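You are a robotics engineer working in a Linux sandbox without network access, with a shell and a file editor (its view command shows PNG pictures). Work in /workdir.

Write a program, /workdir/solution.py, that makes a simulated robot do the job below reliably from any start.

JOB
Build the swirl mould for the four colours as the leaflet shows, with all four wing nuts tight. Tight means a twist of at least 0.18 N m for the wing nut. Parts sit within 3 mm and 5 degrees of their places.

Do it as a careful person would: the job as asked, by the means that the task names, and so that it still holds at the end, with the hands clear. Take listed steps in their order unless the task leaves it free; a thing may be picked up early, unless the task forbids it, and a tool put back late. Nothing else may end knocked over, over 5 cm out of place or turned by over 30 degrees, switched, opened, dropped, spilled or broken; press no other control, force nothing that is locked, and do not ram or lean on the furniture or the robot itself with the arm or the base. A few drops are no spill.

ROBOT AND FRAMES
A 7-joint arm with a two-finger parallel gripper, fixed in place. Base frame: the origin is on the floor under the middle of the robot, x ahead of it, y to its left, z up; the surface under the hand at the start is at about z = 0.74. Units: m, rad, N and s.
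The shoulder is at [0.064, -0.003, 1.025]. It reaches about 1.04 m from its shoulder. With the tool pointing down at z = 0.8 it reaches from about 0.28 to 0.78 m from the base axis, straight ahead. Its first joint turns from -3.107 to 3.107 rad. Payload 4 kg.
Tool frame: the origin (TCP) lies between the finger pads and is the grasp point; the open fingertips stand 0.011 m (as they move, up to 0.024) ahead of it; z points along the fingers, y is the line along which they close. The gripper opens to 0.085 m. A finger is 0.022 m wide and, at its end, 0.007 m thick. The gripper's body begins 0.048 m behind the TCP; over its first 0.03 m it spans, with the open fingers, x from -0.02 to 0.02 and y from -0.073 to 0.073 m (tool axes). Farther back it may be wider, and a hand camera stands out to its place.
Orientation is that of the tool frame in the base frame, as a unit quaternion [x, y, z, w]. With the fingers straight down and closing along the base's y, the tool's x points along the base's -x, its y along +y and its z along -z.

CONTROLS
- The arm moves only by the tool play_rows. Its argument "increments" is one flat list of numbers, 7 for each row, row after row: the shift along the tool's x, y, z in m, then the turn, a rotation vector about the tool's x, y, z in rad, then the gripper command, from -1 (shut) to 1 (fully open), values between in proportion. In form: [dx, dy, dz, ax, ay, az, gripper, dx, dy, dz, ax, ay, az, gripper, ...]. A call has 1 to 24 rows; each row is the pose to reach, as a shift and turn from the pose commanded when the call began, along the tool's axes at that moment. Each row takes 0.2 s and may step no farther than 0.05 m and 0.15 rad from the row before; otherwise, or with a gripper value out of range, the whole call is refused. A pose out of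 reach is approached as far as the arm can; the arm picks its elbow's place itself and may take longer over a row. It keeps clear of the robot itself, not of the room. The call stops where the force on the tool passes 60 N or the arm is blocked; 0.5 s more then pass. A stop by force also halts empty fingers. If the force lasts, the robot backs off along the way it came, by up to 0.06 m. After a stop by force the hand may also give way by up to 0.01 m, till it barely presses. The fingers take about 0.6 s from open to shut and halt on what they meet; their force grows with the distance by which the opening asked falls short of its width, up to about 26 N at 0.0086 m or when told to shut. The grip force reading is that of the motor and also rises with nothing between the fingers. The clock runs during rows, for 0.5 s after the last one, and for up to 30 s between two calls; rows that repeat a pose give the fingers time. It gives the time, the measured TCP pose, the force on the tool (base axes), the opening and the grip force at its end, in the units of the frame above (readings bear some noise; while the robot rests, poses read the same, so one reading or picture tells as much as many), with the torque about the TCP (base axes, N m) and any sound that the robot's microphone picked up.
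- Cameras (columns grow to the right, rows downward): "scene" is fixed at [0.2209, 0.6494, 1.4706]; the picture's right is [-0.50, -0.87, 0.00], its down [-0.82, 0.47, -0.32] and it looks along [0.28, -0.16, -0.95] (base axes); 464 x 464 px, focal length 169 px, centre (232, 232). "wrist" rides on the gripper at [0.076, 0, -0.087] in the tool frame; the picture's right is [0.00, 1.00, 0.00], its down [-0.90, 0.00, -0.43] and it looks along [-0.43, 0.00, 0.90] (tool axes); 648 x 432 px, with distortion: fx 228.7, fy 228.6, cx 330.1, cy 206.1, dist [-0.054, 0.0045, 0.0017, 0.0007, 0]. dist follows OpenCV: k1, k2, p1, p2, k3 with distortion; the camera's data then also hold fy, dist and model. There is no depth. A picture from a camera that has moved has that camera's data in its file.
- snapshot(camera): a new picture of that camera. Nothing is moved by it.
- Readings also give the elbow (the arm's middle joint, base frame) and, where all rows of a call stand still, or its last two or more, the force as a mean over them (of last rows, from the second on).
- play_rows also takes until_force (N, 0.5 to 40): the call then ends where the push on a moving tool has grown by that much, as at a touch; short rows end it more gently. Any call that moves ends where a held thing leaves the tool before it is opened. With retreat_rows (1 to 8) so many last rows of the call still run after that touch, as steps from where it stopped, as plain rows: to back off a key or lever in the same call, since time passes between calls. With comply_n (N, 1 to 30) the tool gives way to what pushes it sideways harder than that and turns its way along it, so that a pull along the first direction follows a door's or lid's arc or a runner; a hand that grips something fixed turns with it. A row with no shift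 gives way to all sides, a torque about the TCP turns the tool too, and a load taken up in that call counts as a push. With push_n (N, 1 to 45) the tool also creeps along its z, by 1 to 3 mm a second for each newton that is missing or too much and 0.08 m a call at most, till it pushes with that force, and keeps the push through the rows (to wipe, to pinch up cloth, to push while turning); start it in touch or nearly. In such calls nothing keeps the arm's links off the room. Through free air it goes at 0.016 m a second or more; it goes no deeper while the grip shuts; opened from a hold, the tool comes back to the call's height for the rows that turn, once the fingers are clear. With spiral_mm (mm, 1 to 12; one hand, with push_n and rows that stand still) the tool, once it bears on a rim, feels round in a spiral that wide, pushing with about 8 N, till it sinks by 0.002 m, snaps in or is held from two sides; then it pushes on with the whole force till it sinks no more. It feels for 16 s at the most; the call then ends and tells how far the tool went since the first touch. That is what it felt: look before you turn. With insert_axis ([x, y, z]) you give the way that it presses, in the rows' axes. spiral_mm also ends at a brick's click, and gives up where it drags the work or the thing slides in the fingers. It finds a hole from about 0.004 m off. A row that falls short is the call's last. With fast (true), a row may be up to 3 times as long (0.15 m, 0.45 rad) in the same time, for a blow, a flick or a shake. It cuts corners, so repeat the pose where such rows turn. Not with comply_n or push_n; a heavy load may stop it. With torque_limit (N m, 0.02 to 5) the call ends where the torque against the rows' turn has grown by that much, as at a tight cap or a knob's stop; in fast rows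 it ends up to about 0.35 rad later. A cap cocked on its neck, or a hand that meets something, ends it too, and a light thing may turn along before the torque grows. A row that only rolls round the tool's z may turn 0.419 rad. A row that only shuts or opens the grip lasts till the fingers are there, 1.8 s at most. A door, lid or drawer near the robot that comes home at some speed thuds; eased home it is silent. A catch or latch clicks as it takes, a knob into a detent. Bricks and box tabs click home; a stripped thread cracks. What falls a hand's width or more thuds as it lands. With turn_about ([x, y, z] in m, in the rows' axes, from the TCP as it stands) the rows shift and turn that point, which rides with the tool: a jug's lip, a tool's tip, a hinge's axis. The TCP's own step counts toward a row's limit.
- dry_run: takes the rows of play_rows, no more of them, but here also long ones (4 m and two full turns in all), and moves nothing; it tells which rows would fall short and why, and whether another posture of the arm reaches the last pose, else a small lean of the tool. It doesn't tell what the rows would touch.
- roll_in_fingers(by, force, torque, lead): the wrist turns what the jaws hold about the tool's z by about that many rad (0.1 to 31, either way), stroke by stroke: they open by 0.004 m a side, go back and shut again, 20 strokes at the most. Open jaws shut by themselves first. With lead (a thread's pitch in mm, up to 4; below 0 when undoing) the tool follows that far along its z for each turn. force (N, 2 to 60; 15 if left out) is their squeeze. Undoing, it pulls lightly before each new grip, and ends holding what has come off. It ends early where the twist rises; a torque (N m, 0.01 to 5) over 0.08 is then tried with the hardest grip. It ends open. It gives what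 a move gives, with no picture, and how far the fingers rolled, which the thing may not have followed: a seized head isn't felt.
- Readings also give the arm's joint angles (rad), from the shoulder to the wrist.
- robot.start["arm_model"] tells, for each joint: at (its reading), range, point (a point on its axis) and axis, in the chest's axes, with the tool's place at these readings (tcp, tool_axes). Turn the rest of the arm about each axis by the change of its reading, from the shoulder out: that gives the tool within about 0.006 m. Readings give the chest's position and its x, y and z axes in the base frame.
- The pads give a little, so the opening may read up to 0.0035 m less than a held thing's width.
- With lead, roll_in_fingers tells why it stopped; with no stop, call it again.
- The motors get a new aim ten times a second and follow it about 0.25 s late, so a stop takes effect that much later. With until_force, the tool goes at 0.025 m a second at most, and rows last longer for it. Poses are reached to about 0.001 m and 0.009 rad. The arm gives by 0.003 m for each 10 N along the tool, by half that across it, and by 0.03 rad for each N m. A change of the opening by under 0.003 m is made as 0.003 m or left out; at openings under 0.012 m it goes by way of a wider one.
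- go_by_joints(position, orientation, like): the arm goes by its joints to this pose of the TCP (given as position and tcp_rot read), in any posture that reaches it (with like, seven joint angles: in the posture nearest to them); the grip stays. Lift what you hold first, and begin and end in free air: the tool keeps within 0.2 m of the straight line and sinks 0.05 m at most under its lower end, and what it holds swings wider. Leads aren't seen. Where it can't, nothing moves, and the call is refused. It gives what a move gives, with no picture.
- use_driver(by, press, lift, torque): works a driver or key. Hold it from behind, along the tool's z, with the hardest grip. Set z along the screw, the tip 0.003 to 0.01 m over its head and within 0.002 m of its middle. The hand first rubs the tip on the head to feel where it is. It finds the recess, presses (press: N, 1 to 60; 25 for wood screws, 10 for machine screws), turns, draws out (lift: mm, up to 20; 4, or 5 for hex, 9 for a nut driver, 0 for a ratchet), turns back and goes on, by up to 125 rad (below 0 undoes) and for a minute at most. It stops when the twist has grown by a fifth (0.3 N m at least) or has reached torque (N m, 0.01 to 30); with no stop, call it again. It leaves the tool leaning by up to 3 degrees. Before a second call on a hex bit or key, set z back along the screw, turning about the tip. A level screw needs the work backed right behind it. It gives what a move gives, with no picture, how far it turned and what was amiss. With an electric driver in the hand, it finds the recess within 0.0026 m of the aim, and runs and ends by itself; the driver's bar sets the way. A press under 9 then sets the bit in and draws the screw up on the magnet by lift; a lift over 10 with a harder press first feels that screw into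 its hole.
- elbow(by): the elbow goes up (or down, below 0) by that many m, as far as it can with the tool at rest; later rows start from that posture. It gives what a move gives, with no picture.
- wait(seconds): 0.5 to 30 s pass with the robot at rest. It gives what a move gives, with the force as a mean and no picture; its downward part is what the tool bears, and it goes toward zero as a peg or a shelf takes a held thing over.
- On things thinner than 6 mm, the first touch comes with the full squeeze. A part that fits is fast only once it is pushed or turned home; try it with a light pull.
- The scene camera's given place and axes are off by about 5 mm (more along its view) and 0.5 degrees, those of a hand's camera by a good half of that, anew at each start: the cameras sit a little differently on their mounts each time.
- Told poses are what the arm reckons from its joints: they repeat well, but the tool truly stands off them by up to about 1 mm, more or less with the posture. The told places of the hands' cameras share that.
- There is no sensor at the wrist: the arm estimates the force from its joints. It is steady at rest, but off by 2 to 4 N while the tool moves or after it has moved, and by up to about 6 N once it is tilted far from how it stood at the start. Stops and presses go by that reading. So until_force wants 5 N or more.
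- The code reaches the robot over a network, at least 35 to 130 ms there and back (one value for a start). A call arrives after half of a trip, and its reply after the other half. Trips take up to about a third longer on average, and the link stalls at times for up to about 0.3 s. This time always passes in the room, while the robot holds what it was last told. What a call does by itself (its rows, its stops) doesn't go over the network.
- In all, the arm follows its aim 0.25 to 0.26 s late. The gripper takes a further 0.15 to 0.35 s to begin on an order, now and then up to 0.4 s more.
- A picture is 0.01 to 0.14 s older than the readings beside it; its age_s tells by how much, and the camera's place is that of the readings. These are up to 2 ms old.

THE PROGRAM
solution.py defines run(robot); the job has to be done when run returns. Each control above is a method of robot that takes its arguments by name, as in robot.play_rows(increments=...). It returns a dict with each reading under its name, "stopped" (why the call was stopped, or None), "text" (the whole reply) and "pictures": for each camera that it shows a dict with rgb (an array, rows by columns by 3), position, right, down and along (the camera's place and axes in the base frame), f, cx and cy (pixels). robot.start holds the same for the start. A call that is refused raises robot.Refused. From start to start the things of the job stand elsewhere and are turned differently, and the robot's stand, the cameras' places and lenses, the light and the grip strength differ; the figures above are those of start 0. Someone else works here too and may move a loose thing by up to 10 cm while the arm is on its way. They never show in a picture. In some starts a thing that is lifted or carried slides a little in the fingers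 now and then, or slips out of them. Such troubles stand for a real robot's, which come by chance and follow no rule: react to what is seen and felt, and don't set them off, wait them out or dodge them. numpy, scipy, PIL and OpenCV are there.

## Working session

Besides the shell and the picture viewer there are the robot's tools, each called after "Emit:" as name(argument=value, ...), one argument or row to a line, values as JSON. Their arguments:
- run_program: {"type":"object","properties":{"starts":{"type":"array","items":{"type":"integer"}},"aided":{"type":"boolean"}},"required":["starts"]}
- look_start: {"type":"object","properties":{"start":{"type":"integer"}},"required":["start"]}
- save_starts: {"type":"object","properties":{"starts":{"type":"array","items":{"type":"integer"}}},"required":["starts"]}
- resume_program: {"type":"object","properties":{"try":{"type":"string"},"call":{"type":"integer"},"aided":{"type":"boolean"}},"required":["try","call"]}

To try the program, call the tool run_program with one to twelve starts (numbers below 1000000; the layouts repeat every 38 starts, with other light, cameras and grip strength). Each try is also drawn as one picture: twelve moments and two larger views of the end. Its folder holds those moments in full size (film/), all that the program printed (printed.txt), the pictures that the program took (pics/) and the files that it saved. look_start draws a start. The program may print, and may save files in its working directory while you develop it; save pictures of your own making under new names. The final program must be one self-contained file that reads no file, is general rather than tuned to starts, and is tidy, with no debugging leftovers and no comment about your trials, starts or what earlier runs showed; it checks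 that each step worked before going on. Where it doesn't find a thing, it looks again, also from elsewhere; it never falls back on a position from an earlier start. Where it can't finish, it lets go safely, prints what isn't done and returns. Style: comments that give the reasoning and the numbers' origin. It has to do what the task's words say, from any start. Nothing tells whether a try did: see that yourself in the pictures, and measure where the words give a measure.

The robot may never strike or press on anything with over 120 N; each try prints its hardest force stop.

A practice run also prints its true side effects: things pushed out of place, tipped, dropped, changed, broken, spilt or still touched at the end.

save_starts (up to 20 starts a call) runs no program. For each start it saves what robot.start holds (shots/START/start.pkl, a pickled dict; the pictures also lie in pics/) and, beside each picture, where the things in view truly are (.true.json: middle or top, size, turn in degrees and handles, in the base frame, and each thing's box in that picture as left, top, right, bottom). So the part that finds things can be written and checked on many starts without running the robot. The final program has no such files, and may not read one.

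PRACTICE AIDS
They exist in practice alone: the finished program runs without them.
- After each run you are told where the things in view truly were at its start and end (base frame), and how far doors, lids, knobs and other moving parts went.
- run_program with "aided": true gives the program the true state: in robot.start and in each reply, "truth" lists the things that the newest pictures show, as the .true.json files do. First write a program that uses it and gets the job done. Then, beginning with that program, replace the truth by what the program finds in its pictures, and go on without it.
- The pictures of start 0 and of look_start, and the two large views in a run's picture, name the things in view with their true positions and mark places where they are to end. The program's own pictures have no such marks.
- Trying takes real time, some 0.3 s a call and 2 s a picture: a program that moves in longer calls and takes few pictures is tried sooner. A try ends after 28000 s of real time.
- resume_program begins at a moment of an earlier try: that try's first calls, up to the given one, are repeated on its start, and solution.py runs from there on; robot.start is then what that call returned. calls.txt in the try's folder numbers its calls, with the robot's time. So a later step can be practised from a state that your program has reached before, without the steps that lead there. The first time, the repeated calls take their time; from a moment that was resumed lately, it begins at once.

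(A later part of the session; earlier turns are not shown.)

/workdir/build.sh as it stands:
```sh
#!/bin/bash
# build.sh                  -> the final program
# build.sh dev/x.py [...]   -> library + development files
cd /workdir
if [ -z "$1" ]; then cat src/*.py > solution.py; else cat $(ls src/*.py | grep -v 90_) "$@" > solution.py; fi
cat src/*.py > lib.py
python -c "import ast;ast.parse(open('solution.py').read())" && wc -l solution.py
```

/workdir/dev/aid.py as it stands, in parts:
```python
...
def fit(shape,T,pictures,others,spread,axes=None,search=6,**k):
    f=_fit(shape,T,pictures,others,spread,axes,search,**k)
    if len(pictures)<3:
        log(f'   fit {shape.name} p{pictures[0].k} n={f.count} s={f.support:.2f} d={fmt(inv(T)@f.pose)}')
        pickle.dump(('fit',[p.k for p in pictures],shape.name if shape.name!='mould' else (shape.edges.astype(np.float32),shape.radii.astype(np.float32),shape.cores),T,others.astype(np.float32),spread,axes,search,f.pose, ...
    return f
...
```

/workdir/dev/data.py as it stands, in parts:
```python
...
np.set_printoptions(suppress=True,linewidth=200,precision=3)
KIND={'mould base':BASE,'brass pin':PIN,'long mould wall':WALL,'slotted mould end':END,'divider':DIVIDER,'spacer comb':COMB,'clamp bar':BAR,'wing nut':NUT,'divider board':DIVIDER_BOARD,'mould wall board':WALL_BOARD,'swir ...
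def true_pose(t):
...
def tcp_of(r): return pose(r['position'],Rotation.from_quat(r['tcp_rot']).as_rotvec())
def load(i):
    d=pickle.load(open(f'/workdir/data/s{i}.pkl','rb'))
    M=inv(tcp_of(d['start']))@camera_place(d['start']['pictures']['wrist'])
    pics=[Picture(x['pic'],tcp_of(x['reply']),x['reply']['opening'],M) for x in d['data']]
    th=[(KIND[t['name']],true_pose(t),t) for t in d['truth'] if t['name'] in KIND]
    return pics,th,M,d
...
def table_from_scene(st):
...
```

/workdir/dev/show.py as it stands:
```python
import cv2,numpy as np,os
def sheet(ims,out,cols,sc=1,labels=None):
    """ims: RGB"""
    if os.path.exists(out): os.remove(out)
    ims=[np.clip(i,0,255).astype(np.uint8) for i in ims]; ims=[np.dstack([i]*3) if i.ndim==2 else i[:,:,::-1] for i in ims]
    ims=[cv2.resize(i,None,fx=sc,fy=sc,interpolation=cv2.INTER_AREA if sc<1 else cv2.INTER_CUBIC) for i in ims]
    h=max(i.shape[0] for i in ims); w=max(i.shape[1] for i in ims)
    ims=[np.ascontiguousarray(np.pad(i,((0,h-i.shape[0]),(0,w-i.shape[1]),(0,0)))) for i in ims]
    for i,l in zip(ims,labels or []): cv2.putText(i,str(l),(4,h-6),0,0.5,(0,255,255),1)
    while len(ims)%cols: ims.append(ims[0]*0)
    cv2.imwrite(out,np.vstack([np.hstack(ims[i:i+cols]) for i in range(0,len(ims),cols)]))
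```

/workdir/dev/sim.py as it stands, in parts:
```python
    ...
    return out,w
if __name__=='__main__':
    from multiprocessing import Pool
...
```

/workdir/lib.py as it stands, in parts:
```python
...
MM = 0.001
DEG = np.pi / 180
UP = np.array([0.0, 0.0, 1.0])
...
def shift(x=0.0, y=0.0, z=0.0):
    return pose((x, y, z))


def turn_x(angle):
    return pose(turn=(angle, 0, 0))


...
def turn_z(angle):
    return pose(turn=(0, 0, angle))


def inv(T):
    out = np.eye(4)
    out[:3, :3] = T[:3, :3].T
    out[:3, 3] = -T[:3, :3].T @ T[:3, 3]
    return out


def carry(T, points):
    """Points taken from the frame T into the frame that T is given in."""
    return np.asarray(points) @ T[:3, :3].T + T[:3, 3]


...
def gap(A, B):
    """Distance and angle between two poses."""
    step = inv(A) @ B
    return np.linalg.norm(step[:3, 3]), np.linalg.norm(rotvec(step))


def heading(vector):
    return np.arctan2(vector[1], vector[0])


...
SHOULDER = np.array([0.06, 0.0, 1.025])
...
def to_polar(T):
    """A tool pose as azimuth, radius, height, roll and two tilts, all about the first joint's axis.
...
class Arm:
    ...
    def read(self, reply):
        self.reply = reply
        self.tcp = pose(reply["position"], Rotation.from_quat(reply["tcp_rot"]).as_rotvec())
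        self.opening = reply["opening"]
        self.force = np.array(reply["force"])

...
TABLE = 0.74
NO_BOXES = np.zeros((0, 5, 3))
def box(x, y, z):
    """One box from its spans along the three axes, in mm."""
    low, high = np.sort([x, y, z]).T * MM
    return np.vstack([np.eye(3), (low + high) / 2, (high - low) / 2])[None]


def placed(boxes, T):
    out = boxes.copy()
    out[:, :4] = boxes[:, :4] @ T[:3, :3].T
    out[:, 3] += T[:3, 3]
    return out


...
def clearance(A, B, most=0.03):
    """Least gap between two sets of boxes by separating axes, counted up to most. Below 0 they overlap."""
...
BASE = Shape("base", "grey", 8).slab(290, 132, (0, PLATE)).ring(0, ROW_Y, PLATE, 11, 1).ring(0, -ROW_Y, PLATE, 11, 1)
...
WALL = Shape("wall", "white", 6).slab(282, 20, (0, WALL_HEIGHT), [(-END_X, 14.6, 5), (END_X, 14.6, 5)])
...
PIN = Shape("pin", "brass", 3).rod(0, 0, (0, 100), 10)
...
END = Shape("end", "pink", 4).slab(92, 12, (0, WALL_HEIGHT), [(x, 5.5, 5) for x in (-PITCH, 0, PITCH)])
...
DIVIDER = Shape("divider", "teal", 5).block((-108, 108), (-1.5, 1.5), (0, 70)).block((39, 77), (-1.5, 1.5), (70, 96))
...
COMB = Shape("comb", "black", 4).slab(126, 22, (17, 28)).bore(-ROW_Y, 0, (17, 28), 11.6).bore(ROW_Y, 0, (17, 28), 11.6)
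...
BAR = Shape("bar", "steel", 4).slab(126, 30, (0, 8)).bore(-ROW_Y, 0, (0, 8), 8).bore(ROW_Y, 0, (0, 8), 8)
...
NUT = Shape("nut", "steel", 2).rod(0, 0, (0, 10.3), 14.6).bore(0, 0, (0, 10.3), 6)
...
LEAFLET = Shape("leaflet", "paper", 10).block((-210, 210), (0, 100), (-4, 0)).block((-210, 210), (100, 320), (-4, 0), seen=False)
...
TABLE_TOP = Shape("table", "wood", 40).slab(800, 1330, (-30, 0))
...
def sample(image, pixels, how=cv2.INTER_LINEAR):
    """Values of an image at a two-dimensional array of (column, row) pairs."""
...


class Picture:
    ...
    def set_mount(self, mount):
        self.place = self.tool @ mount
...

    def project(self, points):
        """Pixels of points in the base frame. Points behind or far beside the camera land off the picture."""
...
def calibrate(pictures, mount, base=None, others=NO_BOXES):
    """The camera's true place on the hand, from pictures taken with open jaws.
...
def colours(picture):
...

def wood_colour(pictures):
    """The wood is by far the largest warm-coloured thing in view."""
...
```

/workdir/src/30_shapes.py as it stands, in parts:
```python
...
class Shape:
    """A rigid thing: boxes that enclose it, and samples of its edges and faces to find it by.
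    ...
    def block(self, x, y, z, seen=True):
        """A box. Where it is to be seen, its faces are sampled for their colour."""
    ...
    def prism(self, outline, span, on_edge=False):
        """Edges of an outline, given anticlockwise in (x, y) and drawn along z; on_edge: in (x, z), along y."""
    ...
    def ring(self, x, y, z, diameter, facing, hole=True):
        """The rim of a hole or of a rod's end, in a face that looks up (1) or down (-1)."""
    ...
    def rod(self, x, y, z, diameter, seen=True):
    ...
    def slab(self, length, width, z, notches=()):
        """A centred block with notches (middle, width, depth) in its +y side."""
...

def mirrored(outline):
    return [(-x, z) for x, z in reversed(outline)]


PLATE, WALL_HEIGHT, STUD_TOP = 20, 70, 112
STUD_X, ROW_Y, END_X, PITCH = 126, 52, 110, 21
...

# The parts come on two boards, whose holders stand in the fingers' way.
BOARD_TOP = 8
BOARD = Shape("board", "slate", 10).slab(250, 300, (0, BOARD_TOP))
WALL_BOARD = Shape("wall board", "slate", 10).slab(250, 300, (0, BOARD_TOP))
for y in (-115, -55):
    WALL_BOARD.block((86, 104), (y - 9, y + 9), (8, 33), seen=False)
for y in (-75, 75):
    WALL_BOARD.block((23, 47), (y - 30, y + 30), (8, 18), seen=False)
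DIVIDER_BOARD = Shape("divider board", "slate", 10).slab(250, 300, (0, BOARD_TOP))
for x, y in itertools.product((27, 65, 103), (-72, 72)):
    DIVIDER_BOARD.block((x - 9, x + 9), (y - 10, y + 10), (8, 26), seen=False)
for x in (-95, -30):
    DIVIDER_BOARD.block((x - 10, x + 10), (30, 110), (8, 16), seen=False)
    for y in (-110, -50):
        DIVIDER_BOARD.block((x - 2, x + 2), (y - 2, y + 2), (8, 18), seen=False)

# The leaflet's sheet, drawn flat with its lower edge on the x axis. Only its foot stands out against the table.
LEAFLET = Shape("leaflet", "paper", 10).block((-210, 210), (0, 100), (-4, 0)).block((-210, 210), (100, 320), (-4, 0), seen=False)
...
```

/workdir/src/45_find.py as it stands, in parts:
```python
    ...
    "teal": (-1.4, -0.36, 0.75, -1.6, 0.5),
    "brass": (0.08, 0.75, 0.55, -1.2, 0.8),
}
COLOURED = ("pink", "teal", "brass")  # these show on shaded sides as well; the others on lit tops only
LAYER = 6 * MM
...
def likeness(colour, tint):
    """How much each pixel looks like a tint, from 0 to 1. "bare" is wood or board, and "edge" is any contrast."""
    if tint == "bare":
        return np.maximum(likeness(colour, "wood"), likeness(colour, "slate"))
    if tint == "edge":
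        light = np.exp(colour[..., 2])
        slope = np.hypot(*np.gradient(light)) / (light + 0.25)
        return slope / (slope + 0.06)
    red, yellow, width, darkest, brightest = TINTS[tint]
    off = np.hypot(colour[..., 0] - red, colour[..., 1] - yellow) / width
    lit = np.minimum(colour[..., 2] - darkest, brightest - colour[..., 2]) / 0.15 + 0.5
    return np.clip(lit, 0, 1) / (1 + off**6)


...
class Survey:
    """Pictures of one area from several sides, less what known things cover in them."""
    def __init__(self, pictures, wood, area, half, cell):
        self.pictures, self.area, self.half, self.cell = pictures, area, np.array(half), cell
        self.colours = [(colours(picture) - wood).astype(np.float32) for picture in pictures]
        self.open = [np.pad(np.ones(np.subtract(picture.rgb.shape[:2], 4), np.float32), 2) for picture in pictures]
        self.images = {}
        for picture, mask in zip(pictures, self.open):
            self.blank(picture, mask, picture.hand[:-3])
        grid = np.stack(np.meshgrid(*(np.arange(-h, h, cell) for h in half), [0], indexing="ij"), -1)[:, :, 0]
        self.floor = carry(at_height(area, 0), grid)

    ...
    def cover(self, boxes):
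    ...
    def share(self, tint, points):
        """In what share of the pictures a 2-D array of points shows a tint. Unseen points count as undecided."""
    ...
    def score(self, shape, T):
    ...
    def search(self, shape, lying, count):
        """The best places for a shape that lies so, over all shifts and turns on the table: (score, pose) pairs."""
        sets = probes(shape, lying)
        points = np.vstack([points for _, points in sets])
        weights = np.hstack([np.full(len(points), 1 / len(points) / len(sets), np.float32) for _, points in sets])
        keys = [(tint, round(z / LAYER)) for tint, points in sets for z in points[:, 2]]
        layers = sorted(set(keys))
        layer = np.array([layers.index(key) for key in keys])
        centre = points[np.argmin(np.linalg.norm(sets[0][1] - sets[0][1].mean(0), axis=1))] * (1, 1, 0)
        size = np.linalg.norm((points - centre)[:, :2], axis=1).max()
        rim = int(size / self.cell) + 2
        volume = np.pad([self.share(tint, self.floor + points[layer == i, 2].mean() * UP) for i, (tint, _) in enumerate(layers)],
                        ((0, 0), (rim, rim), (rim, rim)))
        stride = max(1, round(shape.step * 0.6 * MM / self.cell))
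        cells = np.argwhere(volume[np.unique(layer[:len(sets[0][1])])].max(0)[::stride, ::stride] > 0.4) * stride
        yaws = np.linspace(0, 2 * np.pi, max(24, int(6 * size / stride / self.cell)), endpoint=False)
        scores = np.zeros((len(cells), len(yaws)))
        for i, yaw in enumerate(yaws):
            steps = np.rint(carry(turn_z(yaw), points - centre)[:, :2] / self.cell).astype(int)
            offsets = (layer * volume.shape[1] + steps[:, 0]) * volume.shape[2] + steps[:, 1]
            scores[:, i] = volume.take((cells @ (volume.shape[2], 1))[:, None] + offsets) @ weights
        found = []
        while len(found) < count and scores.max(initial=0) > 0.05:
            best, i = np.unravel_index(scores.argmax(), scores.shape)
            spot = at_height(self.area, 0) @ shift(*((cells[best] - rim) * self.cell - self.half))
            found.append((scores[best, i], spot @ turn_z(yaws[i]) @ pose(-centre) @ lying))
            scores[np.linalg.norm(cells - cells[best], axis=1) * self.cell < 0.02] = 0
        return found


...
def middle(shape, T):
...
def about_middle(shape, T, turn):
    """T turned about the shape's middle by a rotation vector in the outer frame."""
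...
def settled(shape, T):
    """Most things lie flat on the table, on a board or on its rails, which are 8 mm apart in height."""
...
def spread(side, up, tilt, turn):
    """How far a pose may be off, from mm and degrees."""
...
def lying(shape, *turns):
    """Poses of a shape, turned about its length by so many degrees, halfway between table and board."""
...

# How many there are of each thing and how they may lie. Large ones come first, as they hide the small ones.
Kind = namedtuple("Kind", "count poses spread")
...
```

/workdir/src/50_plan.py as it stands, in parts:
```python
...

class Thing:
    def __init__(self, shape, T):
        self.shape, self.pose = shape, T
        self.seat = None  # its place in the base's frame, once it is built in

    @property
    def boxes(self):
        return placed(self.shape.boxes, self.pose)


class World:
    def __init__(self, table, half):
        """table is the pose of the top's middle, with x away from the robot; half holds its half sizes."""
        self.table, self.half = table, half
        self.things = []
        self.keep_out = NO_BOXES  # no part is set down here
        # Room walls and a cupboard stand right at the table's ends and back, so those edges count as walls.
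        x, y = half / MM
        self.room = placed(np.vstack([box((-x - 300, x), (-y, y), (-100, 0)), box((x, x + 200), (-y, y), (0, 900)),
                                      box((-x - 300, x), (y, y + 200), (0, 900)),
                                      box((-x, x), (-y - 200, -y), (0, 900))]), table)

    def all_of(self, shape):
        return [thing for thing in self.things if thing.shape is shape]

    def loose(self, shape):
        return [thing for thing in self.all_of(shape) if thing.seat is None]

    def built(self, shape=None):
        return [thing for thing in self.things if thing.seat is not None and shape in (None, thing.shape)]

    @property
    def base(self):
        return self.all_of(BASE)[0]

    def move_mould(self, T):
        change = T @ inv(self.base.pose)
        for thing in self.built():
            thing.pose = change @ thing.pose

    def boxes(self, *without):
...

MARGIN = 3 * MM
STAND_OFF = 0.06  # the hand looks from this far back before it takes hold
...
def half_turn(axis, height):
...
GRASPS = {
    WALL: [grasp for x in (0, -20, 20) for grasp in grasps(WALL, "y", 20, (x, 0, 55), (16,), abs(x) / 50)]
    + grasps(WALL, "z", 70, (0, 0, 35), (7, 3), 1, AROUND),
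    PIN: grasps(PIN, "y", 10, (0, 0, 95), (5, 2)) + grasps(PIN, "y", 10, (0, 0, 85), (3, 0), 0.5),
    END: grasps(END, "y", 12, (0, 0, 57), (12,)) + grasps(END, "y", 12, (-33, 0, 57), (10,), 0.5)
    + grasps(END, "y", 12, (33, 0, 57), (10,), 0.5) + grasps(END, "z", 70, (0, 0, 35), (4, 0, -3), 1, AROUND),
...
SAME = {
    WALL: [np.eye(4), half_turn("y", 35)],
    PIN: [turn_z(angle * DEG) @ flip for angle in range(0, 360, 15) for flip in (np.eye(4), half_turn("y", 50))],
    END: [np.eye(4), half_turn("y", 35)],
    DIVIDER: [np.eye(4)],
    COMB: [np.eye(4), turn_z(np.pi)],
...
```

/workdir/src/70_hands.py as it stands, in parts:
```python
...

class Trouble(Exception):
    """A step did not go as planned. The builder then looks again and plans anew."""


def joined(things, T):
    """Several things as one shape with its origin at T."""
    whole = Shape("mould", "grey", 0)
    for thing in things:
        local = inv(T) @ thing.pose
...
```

View /workdir/v/a.png

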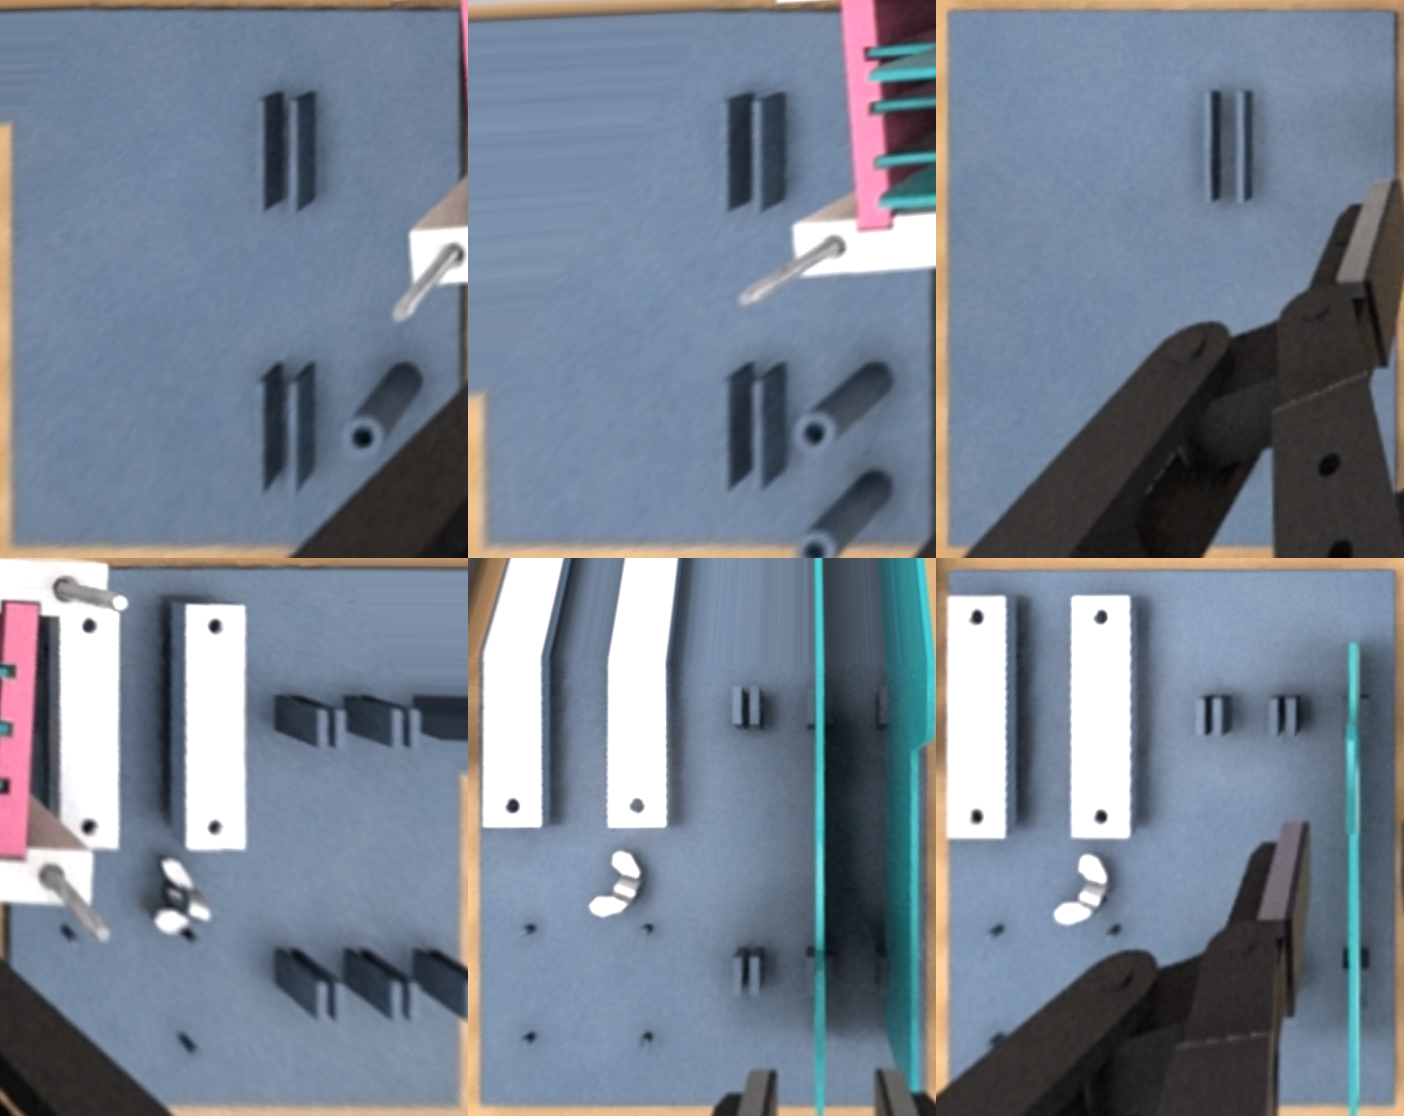

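```bash
cd /workdir && python - <<'E'
s=open('src/30_shapes.py').read()
i=s.index('# The parts come on two boards'); j=s.index("# The leaflet's sheet")
s=s[:i]+'''# The parts come on two boards, whose holders stand in the fingers' way.
BOARD_TOP = 8
WALL_BOARD, DIVIDER_BOARD = (Shape(name, "slate", 10).slab(250, 300, (0, BOARD_TOP)) for name in ("wall board", "divider board"))
for y in (-115, -55):
    WALL_BOARD.rod(95, y, (BOARD_TOP, 34), 19, seen=False).ring(95, y, 34, 11, 1)
for y in (-75, 75):
    WALL_BOARD.holder(35, y, 19, 60, 18)
for x, y in itertools.product((27, 65, 103), (-70, 70)):
    DIVIDER_BOARD.holder(x, y, 14, 20, 26)
for x in (-95, -30):
    DIVIDER_BOARD.block((x - 10, x + 10), (30, 110), (BOARD_TOP, 16), seen=False)
    for y in (-110, -50):
        DIVIDER_BOARD.block((x - 2, x + 2), (y - 2, y + 2), (BOARD_TOP, 18), seen=False)

'''+s[j:]
s=s.replace('''

def mirrored''','''
    def holder(self, x, y, width, length, top):
        """A block that stands on a board."""
        x0, x1, y0, y1 = x - width / 2, x + width / 2, y - length / 2, y + length / 2
        self.block((x0, x1), (y0, y1), (BOARD_TOP, top), seen=False)
        return self.prism([(x0, y0), (x1, y0), (x1, y1), (x0, y1)], (BOARD_TOP, top))


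def mirrored''',1)
s=s.replace('BOARD_TOP = 8\nWALL_BOARD,','WALL_BOARD,').replace('PLATE, WALL_HEIGHT, STUD_TOP = 20, 70, 112','BOARD_TOP, PLATE, WALL_HEIGHT, STUD_TOP = 8, 20, 70, 112')
open('src/30_shapes.py','w').write(s)
E
./build.sh dev/aid.py dev/main1.py; cd dev; cat > tmp.py <<'E'
from data import *
o=[]
for i in range(38):
    st=pickle.load(open(f'/workdir/shots/{i}/start.pkl','rb'))
    T,_=table_from_scene(st); p=to_polar(tcp_of(st))
    o.append(f"{i}: az{p[0]/DEG:.0f}/{heading(T[:3,0])/DEG:.0f} r{p[1]:.2f} z{p[2]:.2f} roll{p[3]:.2f}/{st['joint angles'][6]:.2f}")
print('; '.join(o))
pics,th,M,d=load(14); print(np.round([sample(colours(p)-wood_colour(pics),p.project(np.array(t['centre'])[None,None]))[0,0] for p in pics[3:6] for t in d['truth'] if 'cloth' in t['name'] or 'towel' in t['name']],2),{t['name'] for t in d['truth']})
c=colours(pics[4])-wood_colour(pics); m=(c[...,1]<-0.6)&(c[...,0]>-0.2)&(c[...,0]<0.2); print(m.sum(),np.percentile(c[m],[10,50,90],axis=0))
E
python tmp.py
```

```text
1473 solution.py
0: az55/45 r0.40 z1.05 roll2.18/2.16; 1: az69/45 r0.43 z1.07 roll1.94/1.94; 2: az-9/45 r0.43 z0.98 roll-2.99/-2.31; 3: az85/45 r0.45 z1.00 roll1.66/1.64; 4: az55/45 r0.45 z1.02 roll2.18/2.14; 5: az-39/0 r0.50 z1.04 roll-2.46/-2.33; 6: az28/45 r0.41 z1.06 roll2.65/2.49; 7: az34/45 r0.49 z1.01 roll2.55/2.44; 8: az59/45 r0.44 z1.08 roll2.10/2.14; 9: az95/45 r0.44 z1.07 roll1.48/1.48; 10: az30/45 r0.49 z1.00 roll2.62/2.47; 11: az27/45 r0.41 z1.07 roll2.66/2.51; 12: az48/45 r0.43 z1.00 roll2.30/2.31; 13: az25/0 r0.39 z1.01 roll2.70/2.44; 14: az15/45 r0.40 z1.04 roll2.88/2.12; 15: az46/45 r0.42 z1.08 roll2.33/2.32; 16: az93/45 r0.46 z1.05 roll1.52/1.51; 17: az47/45 r0.42 z1.01 roll2.32/2.31; 18: az60/45 r0.43 z1.07 roll2.09/2.07; 19: az-15/45 r0.46 z1.04 roll-2.88/-2.59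; 20: az55/45 r0.41 z0.99 roll2.19/2.17; 21: az6/45 r0.48 z1.00 roll3.03/2.62; 22: az33/45 r0.49 z1.01 roll2.56/2.46; 23: az65/45 r0.44 z1.03 roll2.01/2.01; 24: az41/0 r0.42 z0.99 roll2.42/2.37; 25: az23/45 r0.38 z1.08 roll2.74/2.48; 26: az63/45 r0.43 z1.07 roll2.04/2.03; 27: az10/45 r0.40 z1.09 roll2.96/2.40; 28: az11/45 r0.37 z1.08 roll2.94/2.43; 29: az17/45 r0.40 z1.02 roll2.85/2.61; 30: az6/45 r0.40 z1.04 roll3.04/2.64; 31: az79/45 r0.43 z1.07 roll1.76/1.75; 32: az66/45 r0.43 z1.09 roll1.99/2.01; 33: az31/45 r0.49 z1.04 roll2.61/2.47; 34: az13/45 r0.40 z1.03 roll2.91/2.50; 35: az47/45 r0.42 z1.06 roll2.32/2.33; 36: az4/45 r0.40 z1.09 roll3.06/2.41; 37: az19/0 r0.41 z1.05 roll2.81/2.48
[] {'divider board', 'spacer comb', 'clamp bar', 'long mould wall', 'swirl mould leaflet', 'mould base', 'wing nut', 'divider', 'brass pin', 'mould wall board', 'slotted mould end'}
496 [[-0.049 -0.761 -1.008]
 [-0.023 -0.704 -0.384]
 [ 0.017 -0.635 -0.223]]
```

```bash
cd /workdir && python - <<'E'
s=open('src/45_find.py').read()
s=s.replace('''    "brass": (0.08, 0.75, 0.55, -1.2, 0.8),
''','''    "brass": (0.08, 0.75, 0.55, -1.2, 0.8),
    "purple": (-0.02, -0.72, 0.17, -1.2, 0.2),
''')
s=s.replace('''        self.colours = [(colours(picture) - wood).astype(np.float32) for picture in pictures]
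''','''        self.colours = [(colours(picture) - own).astype(np.float32)
                        for picture, own in zip(pictures, np.broadcast_to(wood, (len(pictures), 3)))]
''')
i=s.index('# How many there are of each thing')
s=s[:i]+'''# How many there are of each thing, how they may lie, and how far off their colour may put them.
# Large things come first, as they hide small ones; the boards come last, as things lie on them.
Kind = namedtuple("Kind", "count poses spread")
KINDS = {
    LEAFLET: Kind(1, [shift(z=TABLE + 3 * MM) @ turn_x(55 * DEG)], spread(8, 1, 0.5, 2)),
    BASE: Kind(1, [shift(z=TABLE)], spread(4, 0.3, 0.05, 1.5)),
    WALL: Kind(2, lying(WALL, 0, 90, -90), spread(4, 4, 1, 1.5)),
    DIVIDER: Kind(3, lying(DIVIDER, 0, 90, -90), spread(4, 4, 1, 1.5)),
    END: Kind(2, lying(END, 0, 90, -90), spread(4, 4, 1.5, 4)),
    PIN: Kind(2, lying(PIN, 0, 90), spread(3, 4, 2, 3)),
    COMB: Kind(1, lying(COMB, 0, 90, 180), spread(4, 4, 2, 3)),
    BAR: Kind(2, [shift(z=TABLE + 0.016)] + lying(BAR, 0), spread(4, 4, 1.5, 3)),
    NUT: Kind(4, lying(NUT, 0, 90, 125), spread(3, 4, 8, 10)),
    DIVIDER_BOARD: Kind(1, [shift(z=TABLE)], spread(5, 0.3, 0.05, 2)),
    WALL_BOARD: Kind(1, [shift(z=TABLE)], spread(5, 0.3, 0.05, 2)),
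}
Sighting = namedtuple("Sighting", "merit pose")
CONVINCING = 0.98  # colour score plus edge support: real things come to 1.0 or more, chance matches to 0.95 or less


def sighting(survey, shape, T, others, play):
    """The better fit of a shape near T, this way round or the other."""
    fits = [fit(shape, about_middle(shape, T, turn * UP), survey.pictures, others, play) for turn in (0, np.pi)]
    return max((Sighting(one.support + survey.score(shape, one.pose), one.pose) for one in fits), key=lambda seen: seen.merit)


def find(survey, shape, kind, others):
    """Poses of up to kind.count things of one shape, the clearest first."""
    guesses = [guess for T in kind.poses for guess in survey.search(shape, T, 3 * kind.count + 3)]
    guesses = sorted(guesses, key=lambda guess: -guess[0])[:3 * kind.count + 1]
    found = []
    for merit, T in sorted((sighting(survey, shape, T, others, kind.spread) for _, T in guesses), key=lambda seen: -seen.merit):
        if merit > CONVINCING and all(clearance(placed(shape.boxes, T), placed(shape.boxes, old)) > -MM for old in found):
            found.append(T)
    return found[:kind.count]
'''
s=s.replace('''        cells = np.argwhere(volume[np.unique(layer[:len(sets[0][1])])].max(0)[::stride, ::stride] > 0.4) * stride
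''','''        cells = np.argwhere(volume[np.unique(layer[:len(sets[0][1])])].max(0)[::stride, ::stride] > 0.4) * stride
''')
open('src/45_find.py','w').write(s)
E
cat > src/55_stock.py <<'E'
# ---------------------------------------------------------------------------
# Taking stock: from a round of pictures to the things on the table.
# ---------------------------------------------------------------------------


def find_table(pictures, wood):
    """The pose of the table's top, with x pointing away from the robot."""
    survey = Survey(pictures, wood, shift(*SHOULDER[:2], TABLE), (1.4, 1.4), 0.012)
    guesses = survey.search(TABLE_TOP, shift(z=TABLE), 1)
    if not guesses:
        raise Trouble("the table is not in sight")
    T = fit(TABLE_TOP, guesses[0][1], pictures, NO_BOXES, spread(15, 0.5, 0.05, 1.5)).pose
    return T if (T[:3, 3] - SHOULDER) @ T[:3, 0] > 0 else T @ turn_z(np.pi)


def joined(things, T):
    """Several things as one shape with its origin at T."""
    whole = Shape("mould", "something", 6)
    for thing in things:
        local = inv(T) @ thing.pose
        edges, faces = thing.shape.edges @ local[:3, :3].T, thing.shape.faces @ local[:3, :3].T
        edges[:, 0] += local[:3, 3]
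        faces[:, 0] += local[:3, 3]
        whole.edges, whole.faces = np.vstack([whole.edges, edges]), np.vstack([whole.faces, faces])
        whole.radii = np.append(whole.radii, thing.shape.radii)
        whole.boxes = whole.cores = np.vstack([whole.cores, placed(thing.shape.cores, local)])
    return whole


def find_mould(survey, world):
    """Finds the base, or the mould as far as it is built, and clears the world of everything else."""
    others = np.vstack([NO_BOXES] + [thing.boxes for thing in world.all_of(LEAFLET)])
    built = world.built()
    shape = joined(built, world.base.pose) if len(built) > 1 else BASE
    found = find(survey, shape, KINDS[BASE], others)
    if not found:
        raise Trouble("the mould is not in sight")
    if len(built) > 1:
        world.move_mould(min(found[0], found[0] @ turn_z(np.pi), key=lambda T: gap(T, world.base.pose)[1]))
    else:
        world.things = world.loose() + [Thing(BASE, found[0], np.eye(4))]


def take_stock(world, pictures, wood):
    """Finds everything anew. Only what is built in is remembered."""
    survey = Survey(pictures, wood, world.table, TABLE_HALF - 5 * MM, 3 * MM)
    world.things = world.built()
    for shape, kind in KINDS.items():
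        if shape is BASE:
            find_mould(survey, world)
        else:
            wanted = kind._replace(count=kind.count - len(world.built(shape)))
            world.things += [Thing(shape, T) for T in (find(survey, shape, wanted, world.boxes()) if wanted.count else [])]
        for thing in world.built() if shape is BASE else world.loose(shape):
            survey.cover(thing.boxes)
    # Now that it is known what hides what, each fit is worth doing again.
    for thing in world.loose():
        if thing.shape in GRASPS:
            again = fit(thing.shape, thing.pose, pictures, world.boxes(thing), KINDS[thing.shape].spread, search=0)
            thing.pose = settled(thing.shape, again.pose)
    cloth = survey.floor[survey.share("purple", survey.floor + (TABLE + 5 * MM) * UP) > 0.7]
    world.cloth = cloth[::10] + TABLE * UP
E
python - <<'E'
s=open('/workdir/src/50_plan.py').read()
i=s.index('class Thing'); j=s.index('MARGIN = 3')
s=s[:i]+'''class Thing:
    def __init__(self, shape, T, seat=None):
        self.shape, self.pose = shape, T
        self.seat = seat  # its place in the base's frame, once it is built in

    @property
    def boxes(self):
        return placed(self.shape.boxes, self.pose)


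TABLE_HALF, BOARD_HALF = TABLE_TOP.boxes[0, 4, :2], WALL_BOARD.boxes[0, 4, :2]


class World:
    def __init__(self, table):
        self.table = table
        self.things = []
        self.cloth = np.zeros((0, 3))  # points on the cloth that lies about
        self.keep_out = NO_BOXES  # no part is set down here

    @property
    def room(self):
        """The table's plane, and its ends and back as walls: the room's walls and a cupboard stand right there."""
        x, y = TABLE_HALF / MM
        return placed(np.vstack([box((-x - 300, x), (-y, y), (-100, 0)), box((x, x + 200), (-y, y), (0, 900)),
                                 box((-x - 300, x), (y, y + 200), (0, 900)), box((-x, x), (-y - 200, -y), (0, 900))]),
                      self.table)

    def all_of(self, *shapes):
        return [thing for thing in self.things if not shapes or thing.shape in shapes]

    def loose(self, *shapes):
        return [thing for thing in self.all_of(*shapes) if thing.seat is None]

    def built(self, *shapes):
        return [thing for thing in self.all_of(*shapes) if thing.seat is not None]

    @property
    def base(self):
        return self.all_of(BASE)[0]

    def move_mould(self, T):
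        change = T @ inv(self.base.pose)
        for thing in self.built():
            thing.pose = change @ thing.pose

    def boxes(self, *without):
        return np.vstack([NO_BOXES] + [thing.boxes for thing in self.things if thing not in without])

    def obstacles(self, *without):
        """Heights are known better than places, so these are sunk by 2 mm: MARGIN then leaves 1 mm overhead."""
        return placed(np.vstack([self.room, self.boxes(*without)]), shift(z=-2 * MM))

    def ground(self, points, margin):
        """The height of the one flat top, table or board, that lies under all these points, or None."""
        def depth(T, half):
            return (half - np.abs(carry(inv(T), points)[:, :2])).min(1)

        for board in self.all_of(WALL_BOARD, DIVIDER_BOARD):
            inside = depth(board.pose, BOARD_HALF)
            if inside.max() > -margin:
                return TABLE + BOARD_TOP * MM if inside.min() > margin else None
        to_cloth = np.linalg.norm((self.cloth[:, None] - points)[..., :2], axis=2).min(initial=1)
        return TABLE if min(depth(self.table, TABLE_HALF).min(), to_cloth - 0.015) > margin else None


'''+s[j:]
open('/workdir/src/50_plan.py','w').write(s)
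s=open('/workdir/src/70_hands.py').read()
i=s.index('class Trouble'); j=s.index('SEEN = ')
s=s[:i]+s[j:]
open('/workdir/src/70_hands.py','w').write(s)
s=open('/workdir/src/00_head.py').read()
s=s.rstrip()+'''


class Trouble(Exception):
    """A step did not go as planned. The builder then looks again and plans anew."""


'''
open('/workdir/src/00_head.py','w').write(s)
s=open('/workdir/src/45_find.py').read()
s=s.replace('''"bare" is wood or board, and "edge" is any contrast."""
''','''"bare" is wood or board, and "edge" is any contrast."""
    if tint == "something":
        return 1 - likeness(colour, "bare")
''')
open('/workdir/src/45_find.py','w').write(s)
E
for f in src/*.py; do python - "$f" <<'E'
import sys
f=sys.argv[1]; s=open(f).read().strip('\n'); open(f,'w').write(s+'\n\n\n')
E
done
./build.sh dev/aid.py; cd dev; cat > t_find.py <<'E'
from data import *
import time
SETS=[0,1,2,3,4,5,6,7,8,9,10,11,12,13,14,17,18,19,22,28,31,33,34,35]
def err(shape,P,th):
    best=(9,0)
    for x in th:
        if x[0] is shape:
            opts=[x[1]@S for S in SAME.get(shape,[np.eye(4),turn_z(np.pi)] if shape is BASE else [np.eye(4)])]
            if shape is NUT and abs(x[1][2,2])<0.7: opts+=[T@half_turn('x',10.4) for T in opts]
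            best=min(best,(np.linalg.norm((middle(shape,P)-middle(shape,x[1]))[:2 if 'board' in shape.name else 3]),min(gap(P,T)[1] for T in opts)))
    return best
def report(w,th):
    out=[]
    for shape,kind in KINDS.items():
        got=w.all_of(shape); o=''
        if len(got)<kind.count: o+=f' MISSING{kind.count-len(got)}'
        for t in got:
            e,a=err(shape,t.pose,th)
            if e<5 and(e>(0.01 if shape is LEAFLET else 0.004) or a>(15 if shape in(NUT,PIN) else 2)*DEG): o+=f' ({e*1000:.0f},{a/DEG:.0f})'
        if o: out.append(shape.name+o)
    return '  '.join(out)
def one(i):
    pics,th,M,d=load(i); pics=pics[:9]; t0=time.time()
    wood=wood_colour(pics); w=World(find_table(pics,wood))
    b=[x[1] for x in th if x[0] is BASE][0]; M2=calibrate(pics,M,b)
    for p in pics: p.set_mount(M2)
    take_stock(w,pics,wood); pickle.dump((w.table,w.cloth,[(t.shape.name,t.pose) for t in w.things]),open(f'/workdir/data/w{i}.pkl','wb'))
    return f'{i} '+report(w,th)+f' cloth {len(w.cloth)} {time.time()-t0:.0f}s'
if __name__=='__main__':
    from multiprocessing import Pool
    with Pool(2) as p:
        for o in p.imap(one,[int(a) for a in sys.argv[1:]] or SETS): print(o,flush=True)
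E
OMP_NUM_THREADS=1 python t_find.py
```

```text
1534 solution.py
0 wall (2,6)  divider (5,1)  end (1,180)  bar (3,2)  nut (2,16) cloth 566 20s
1 wall (2,3) cloth 576 20s
2 wall (3,3) cloth 572 21s
3 wall (1,3)  nut (3,26) cloth 450 23s
4 wall (1,3) cloth 573 20s
5 pin (8,2)  nut (3,20) cloth 572 20s
6 divider (4,1) cloth 561 22s
7 divider (13,1) cloth 552 22s
8 wall (4,6)  divider (8,1)  pin (8,4)  bar (4,2)  nut MISSING1 cloth 572 23s
9 pin (8,1) cloth 572 23s
10 end (2,180)  comb (1,180) cloth 573 22s
11 wall MISSING1 (1,180)  divider (5,1) cloth 568 21s
12 pin (13,6)  comb (2,2) cloth 566 22s
13 pin (8,1)  nut (3,23) cloth 570 21s
14 wall (1,7)  end (1,180)  pin (8,5)  nut (3,19) cloth 573 21s
17 nut (1,15)  divider board (630,177)  wall board (629,3) cloth 567 22s
18 divider board (610,180)  wall board (610,0) cloth 571 22s
19 nut MISSING1 (5,33) cloth 567 22s
22  cloth 572 23s
28 wall (1,3)  pin (8,1)  comb (5,6)  nut MISSING1 cloth 567 23s
31 wall (1,3)  nut MISSING2 (1,22) cloth 563 22s
33 divider (5,1)  nut (7,23) cloth 567 23s
34 nut (58,49) cloth 568 23s
35 wall (1,4)  divider (4,0)  end (2,179)  nut (253,5) cloth 572 22s
```

```bash
cd /workdir; ls; wc -l src/*.py dev/*.py; cat build.sh
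```

```text
build.sh
crop.py
data
dev
explib.py
lg.sh
lib.py
pics
runs
sheet.py
shots
solution.py
src
start0
tab.py
tab2.py
v
    15 src/00_head.py
    92 src/10_geometry.py
   122 src/20_arm.py
   245 src/30_shapes.py
   186 src/40_vision.py
   208 src/45_find.py
   259 src/50_plan.py
    64 src/55_stock.py
    86 src/60_mould.py
   168 src/70_hands.py
    89 dev/aid.py
    27 dev/col.py
    23 dev/collect.py
   112 dev/data.py
    22 dev/e1.py
    16 dev/m1.py
    38 dev/m2.py
    15 dev/m3.py
    11 dev/m4.py
    22 dev/main1.py
    48 dev/meas.py
    17 dev/nut1.py
    18 dev/nut2.py
     7 dev/nut3.py
    21 dev/nut4.py
    18 dev/nut5.py
    21 dev/nut6.py
    11 dev/show.py
    51 dev/sim.py
    15 dev/t1.py
     4 dev/t10.py
    15 dev/t11.py
    11 dev/t2.py
    47 dev/t3.py
     7 dev/t4.py
     4 dev/t5.py
    23 dev/t6.py
    31 dev/t7.py
     3 dev/t8.py
    19 dev/t9.py
    32 dev/t_find.py
    14 dev/t_tab.py
     9 dev/tmp.py
    11 dev/tmp_n.py
  2277 total
#!/bin/bash
# build.sh                  -> the final program
# build.sh dev/x.py [...]   -> library + development files
cd /workdir
if [ -z "$1" ]; then cat src/*.py > solution.py; else cat $(ls src/*.py | grep -v 90_) "$@" > solution.py; fi
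cat src/*.py > lib.py
python -c "import ast;ast.parse(open('solution.py').read())" && wc -l solution.py
```

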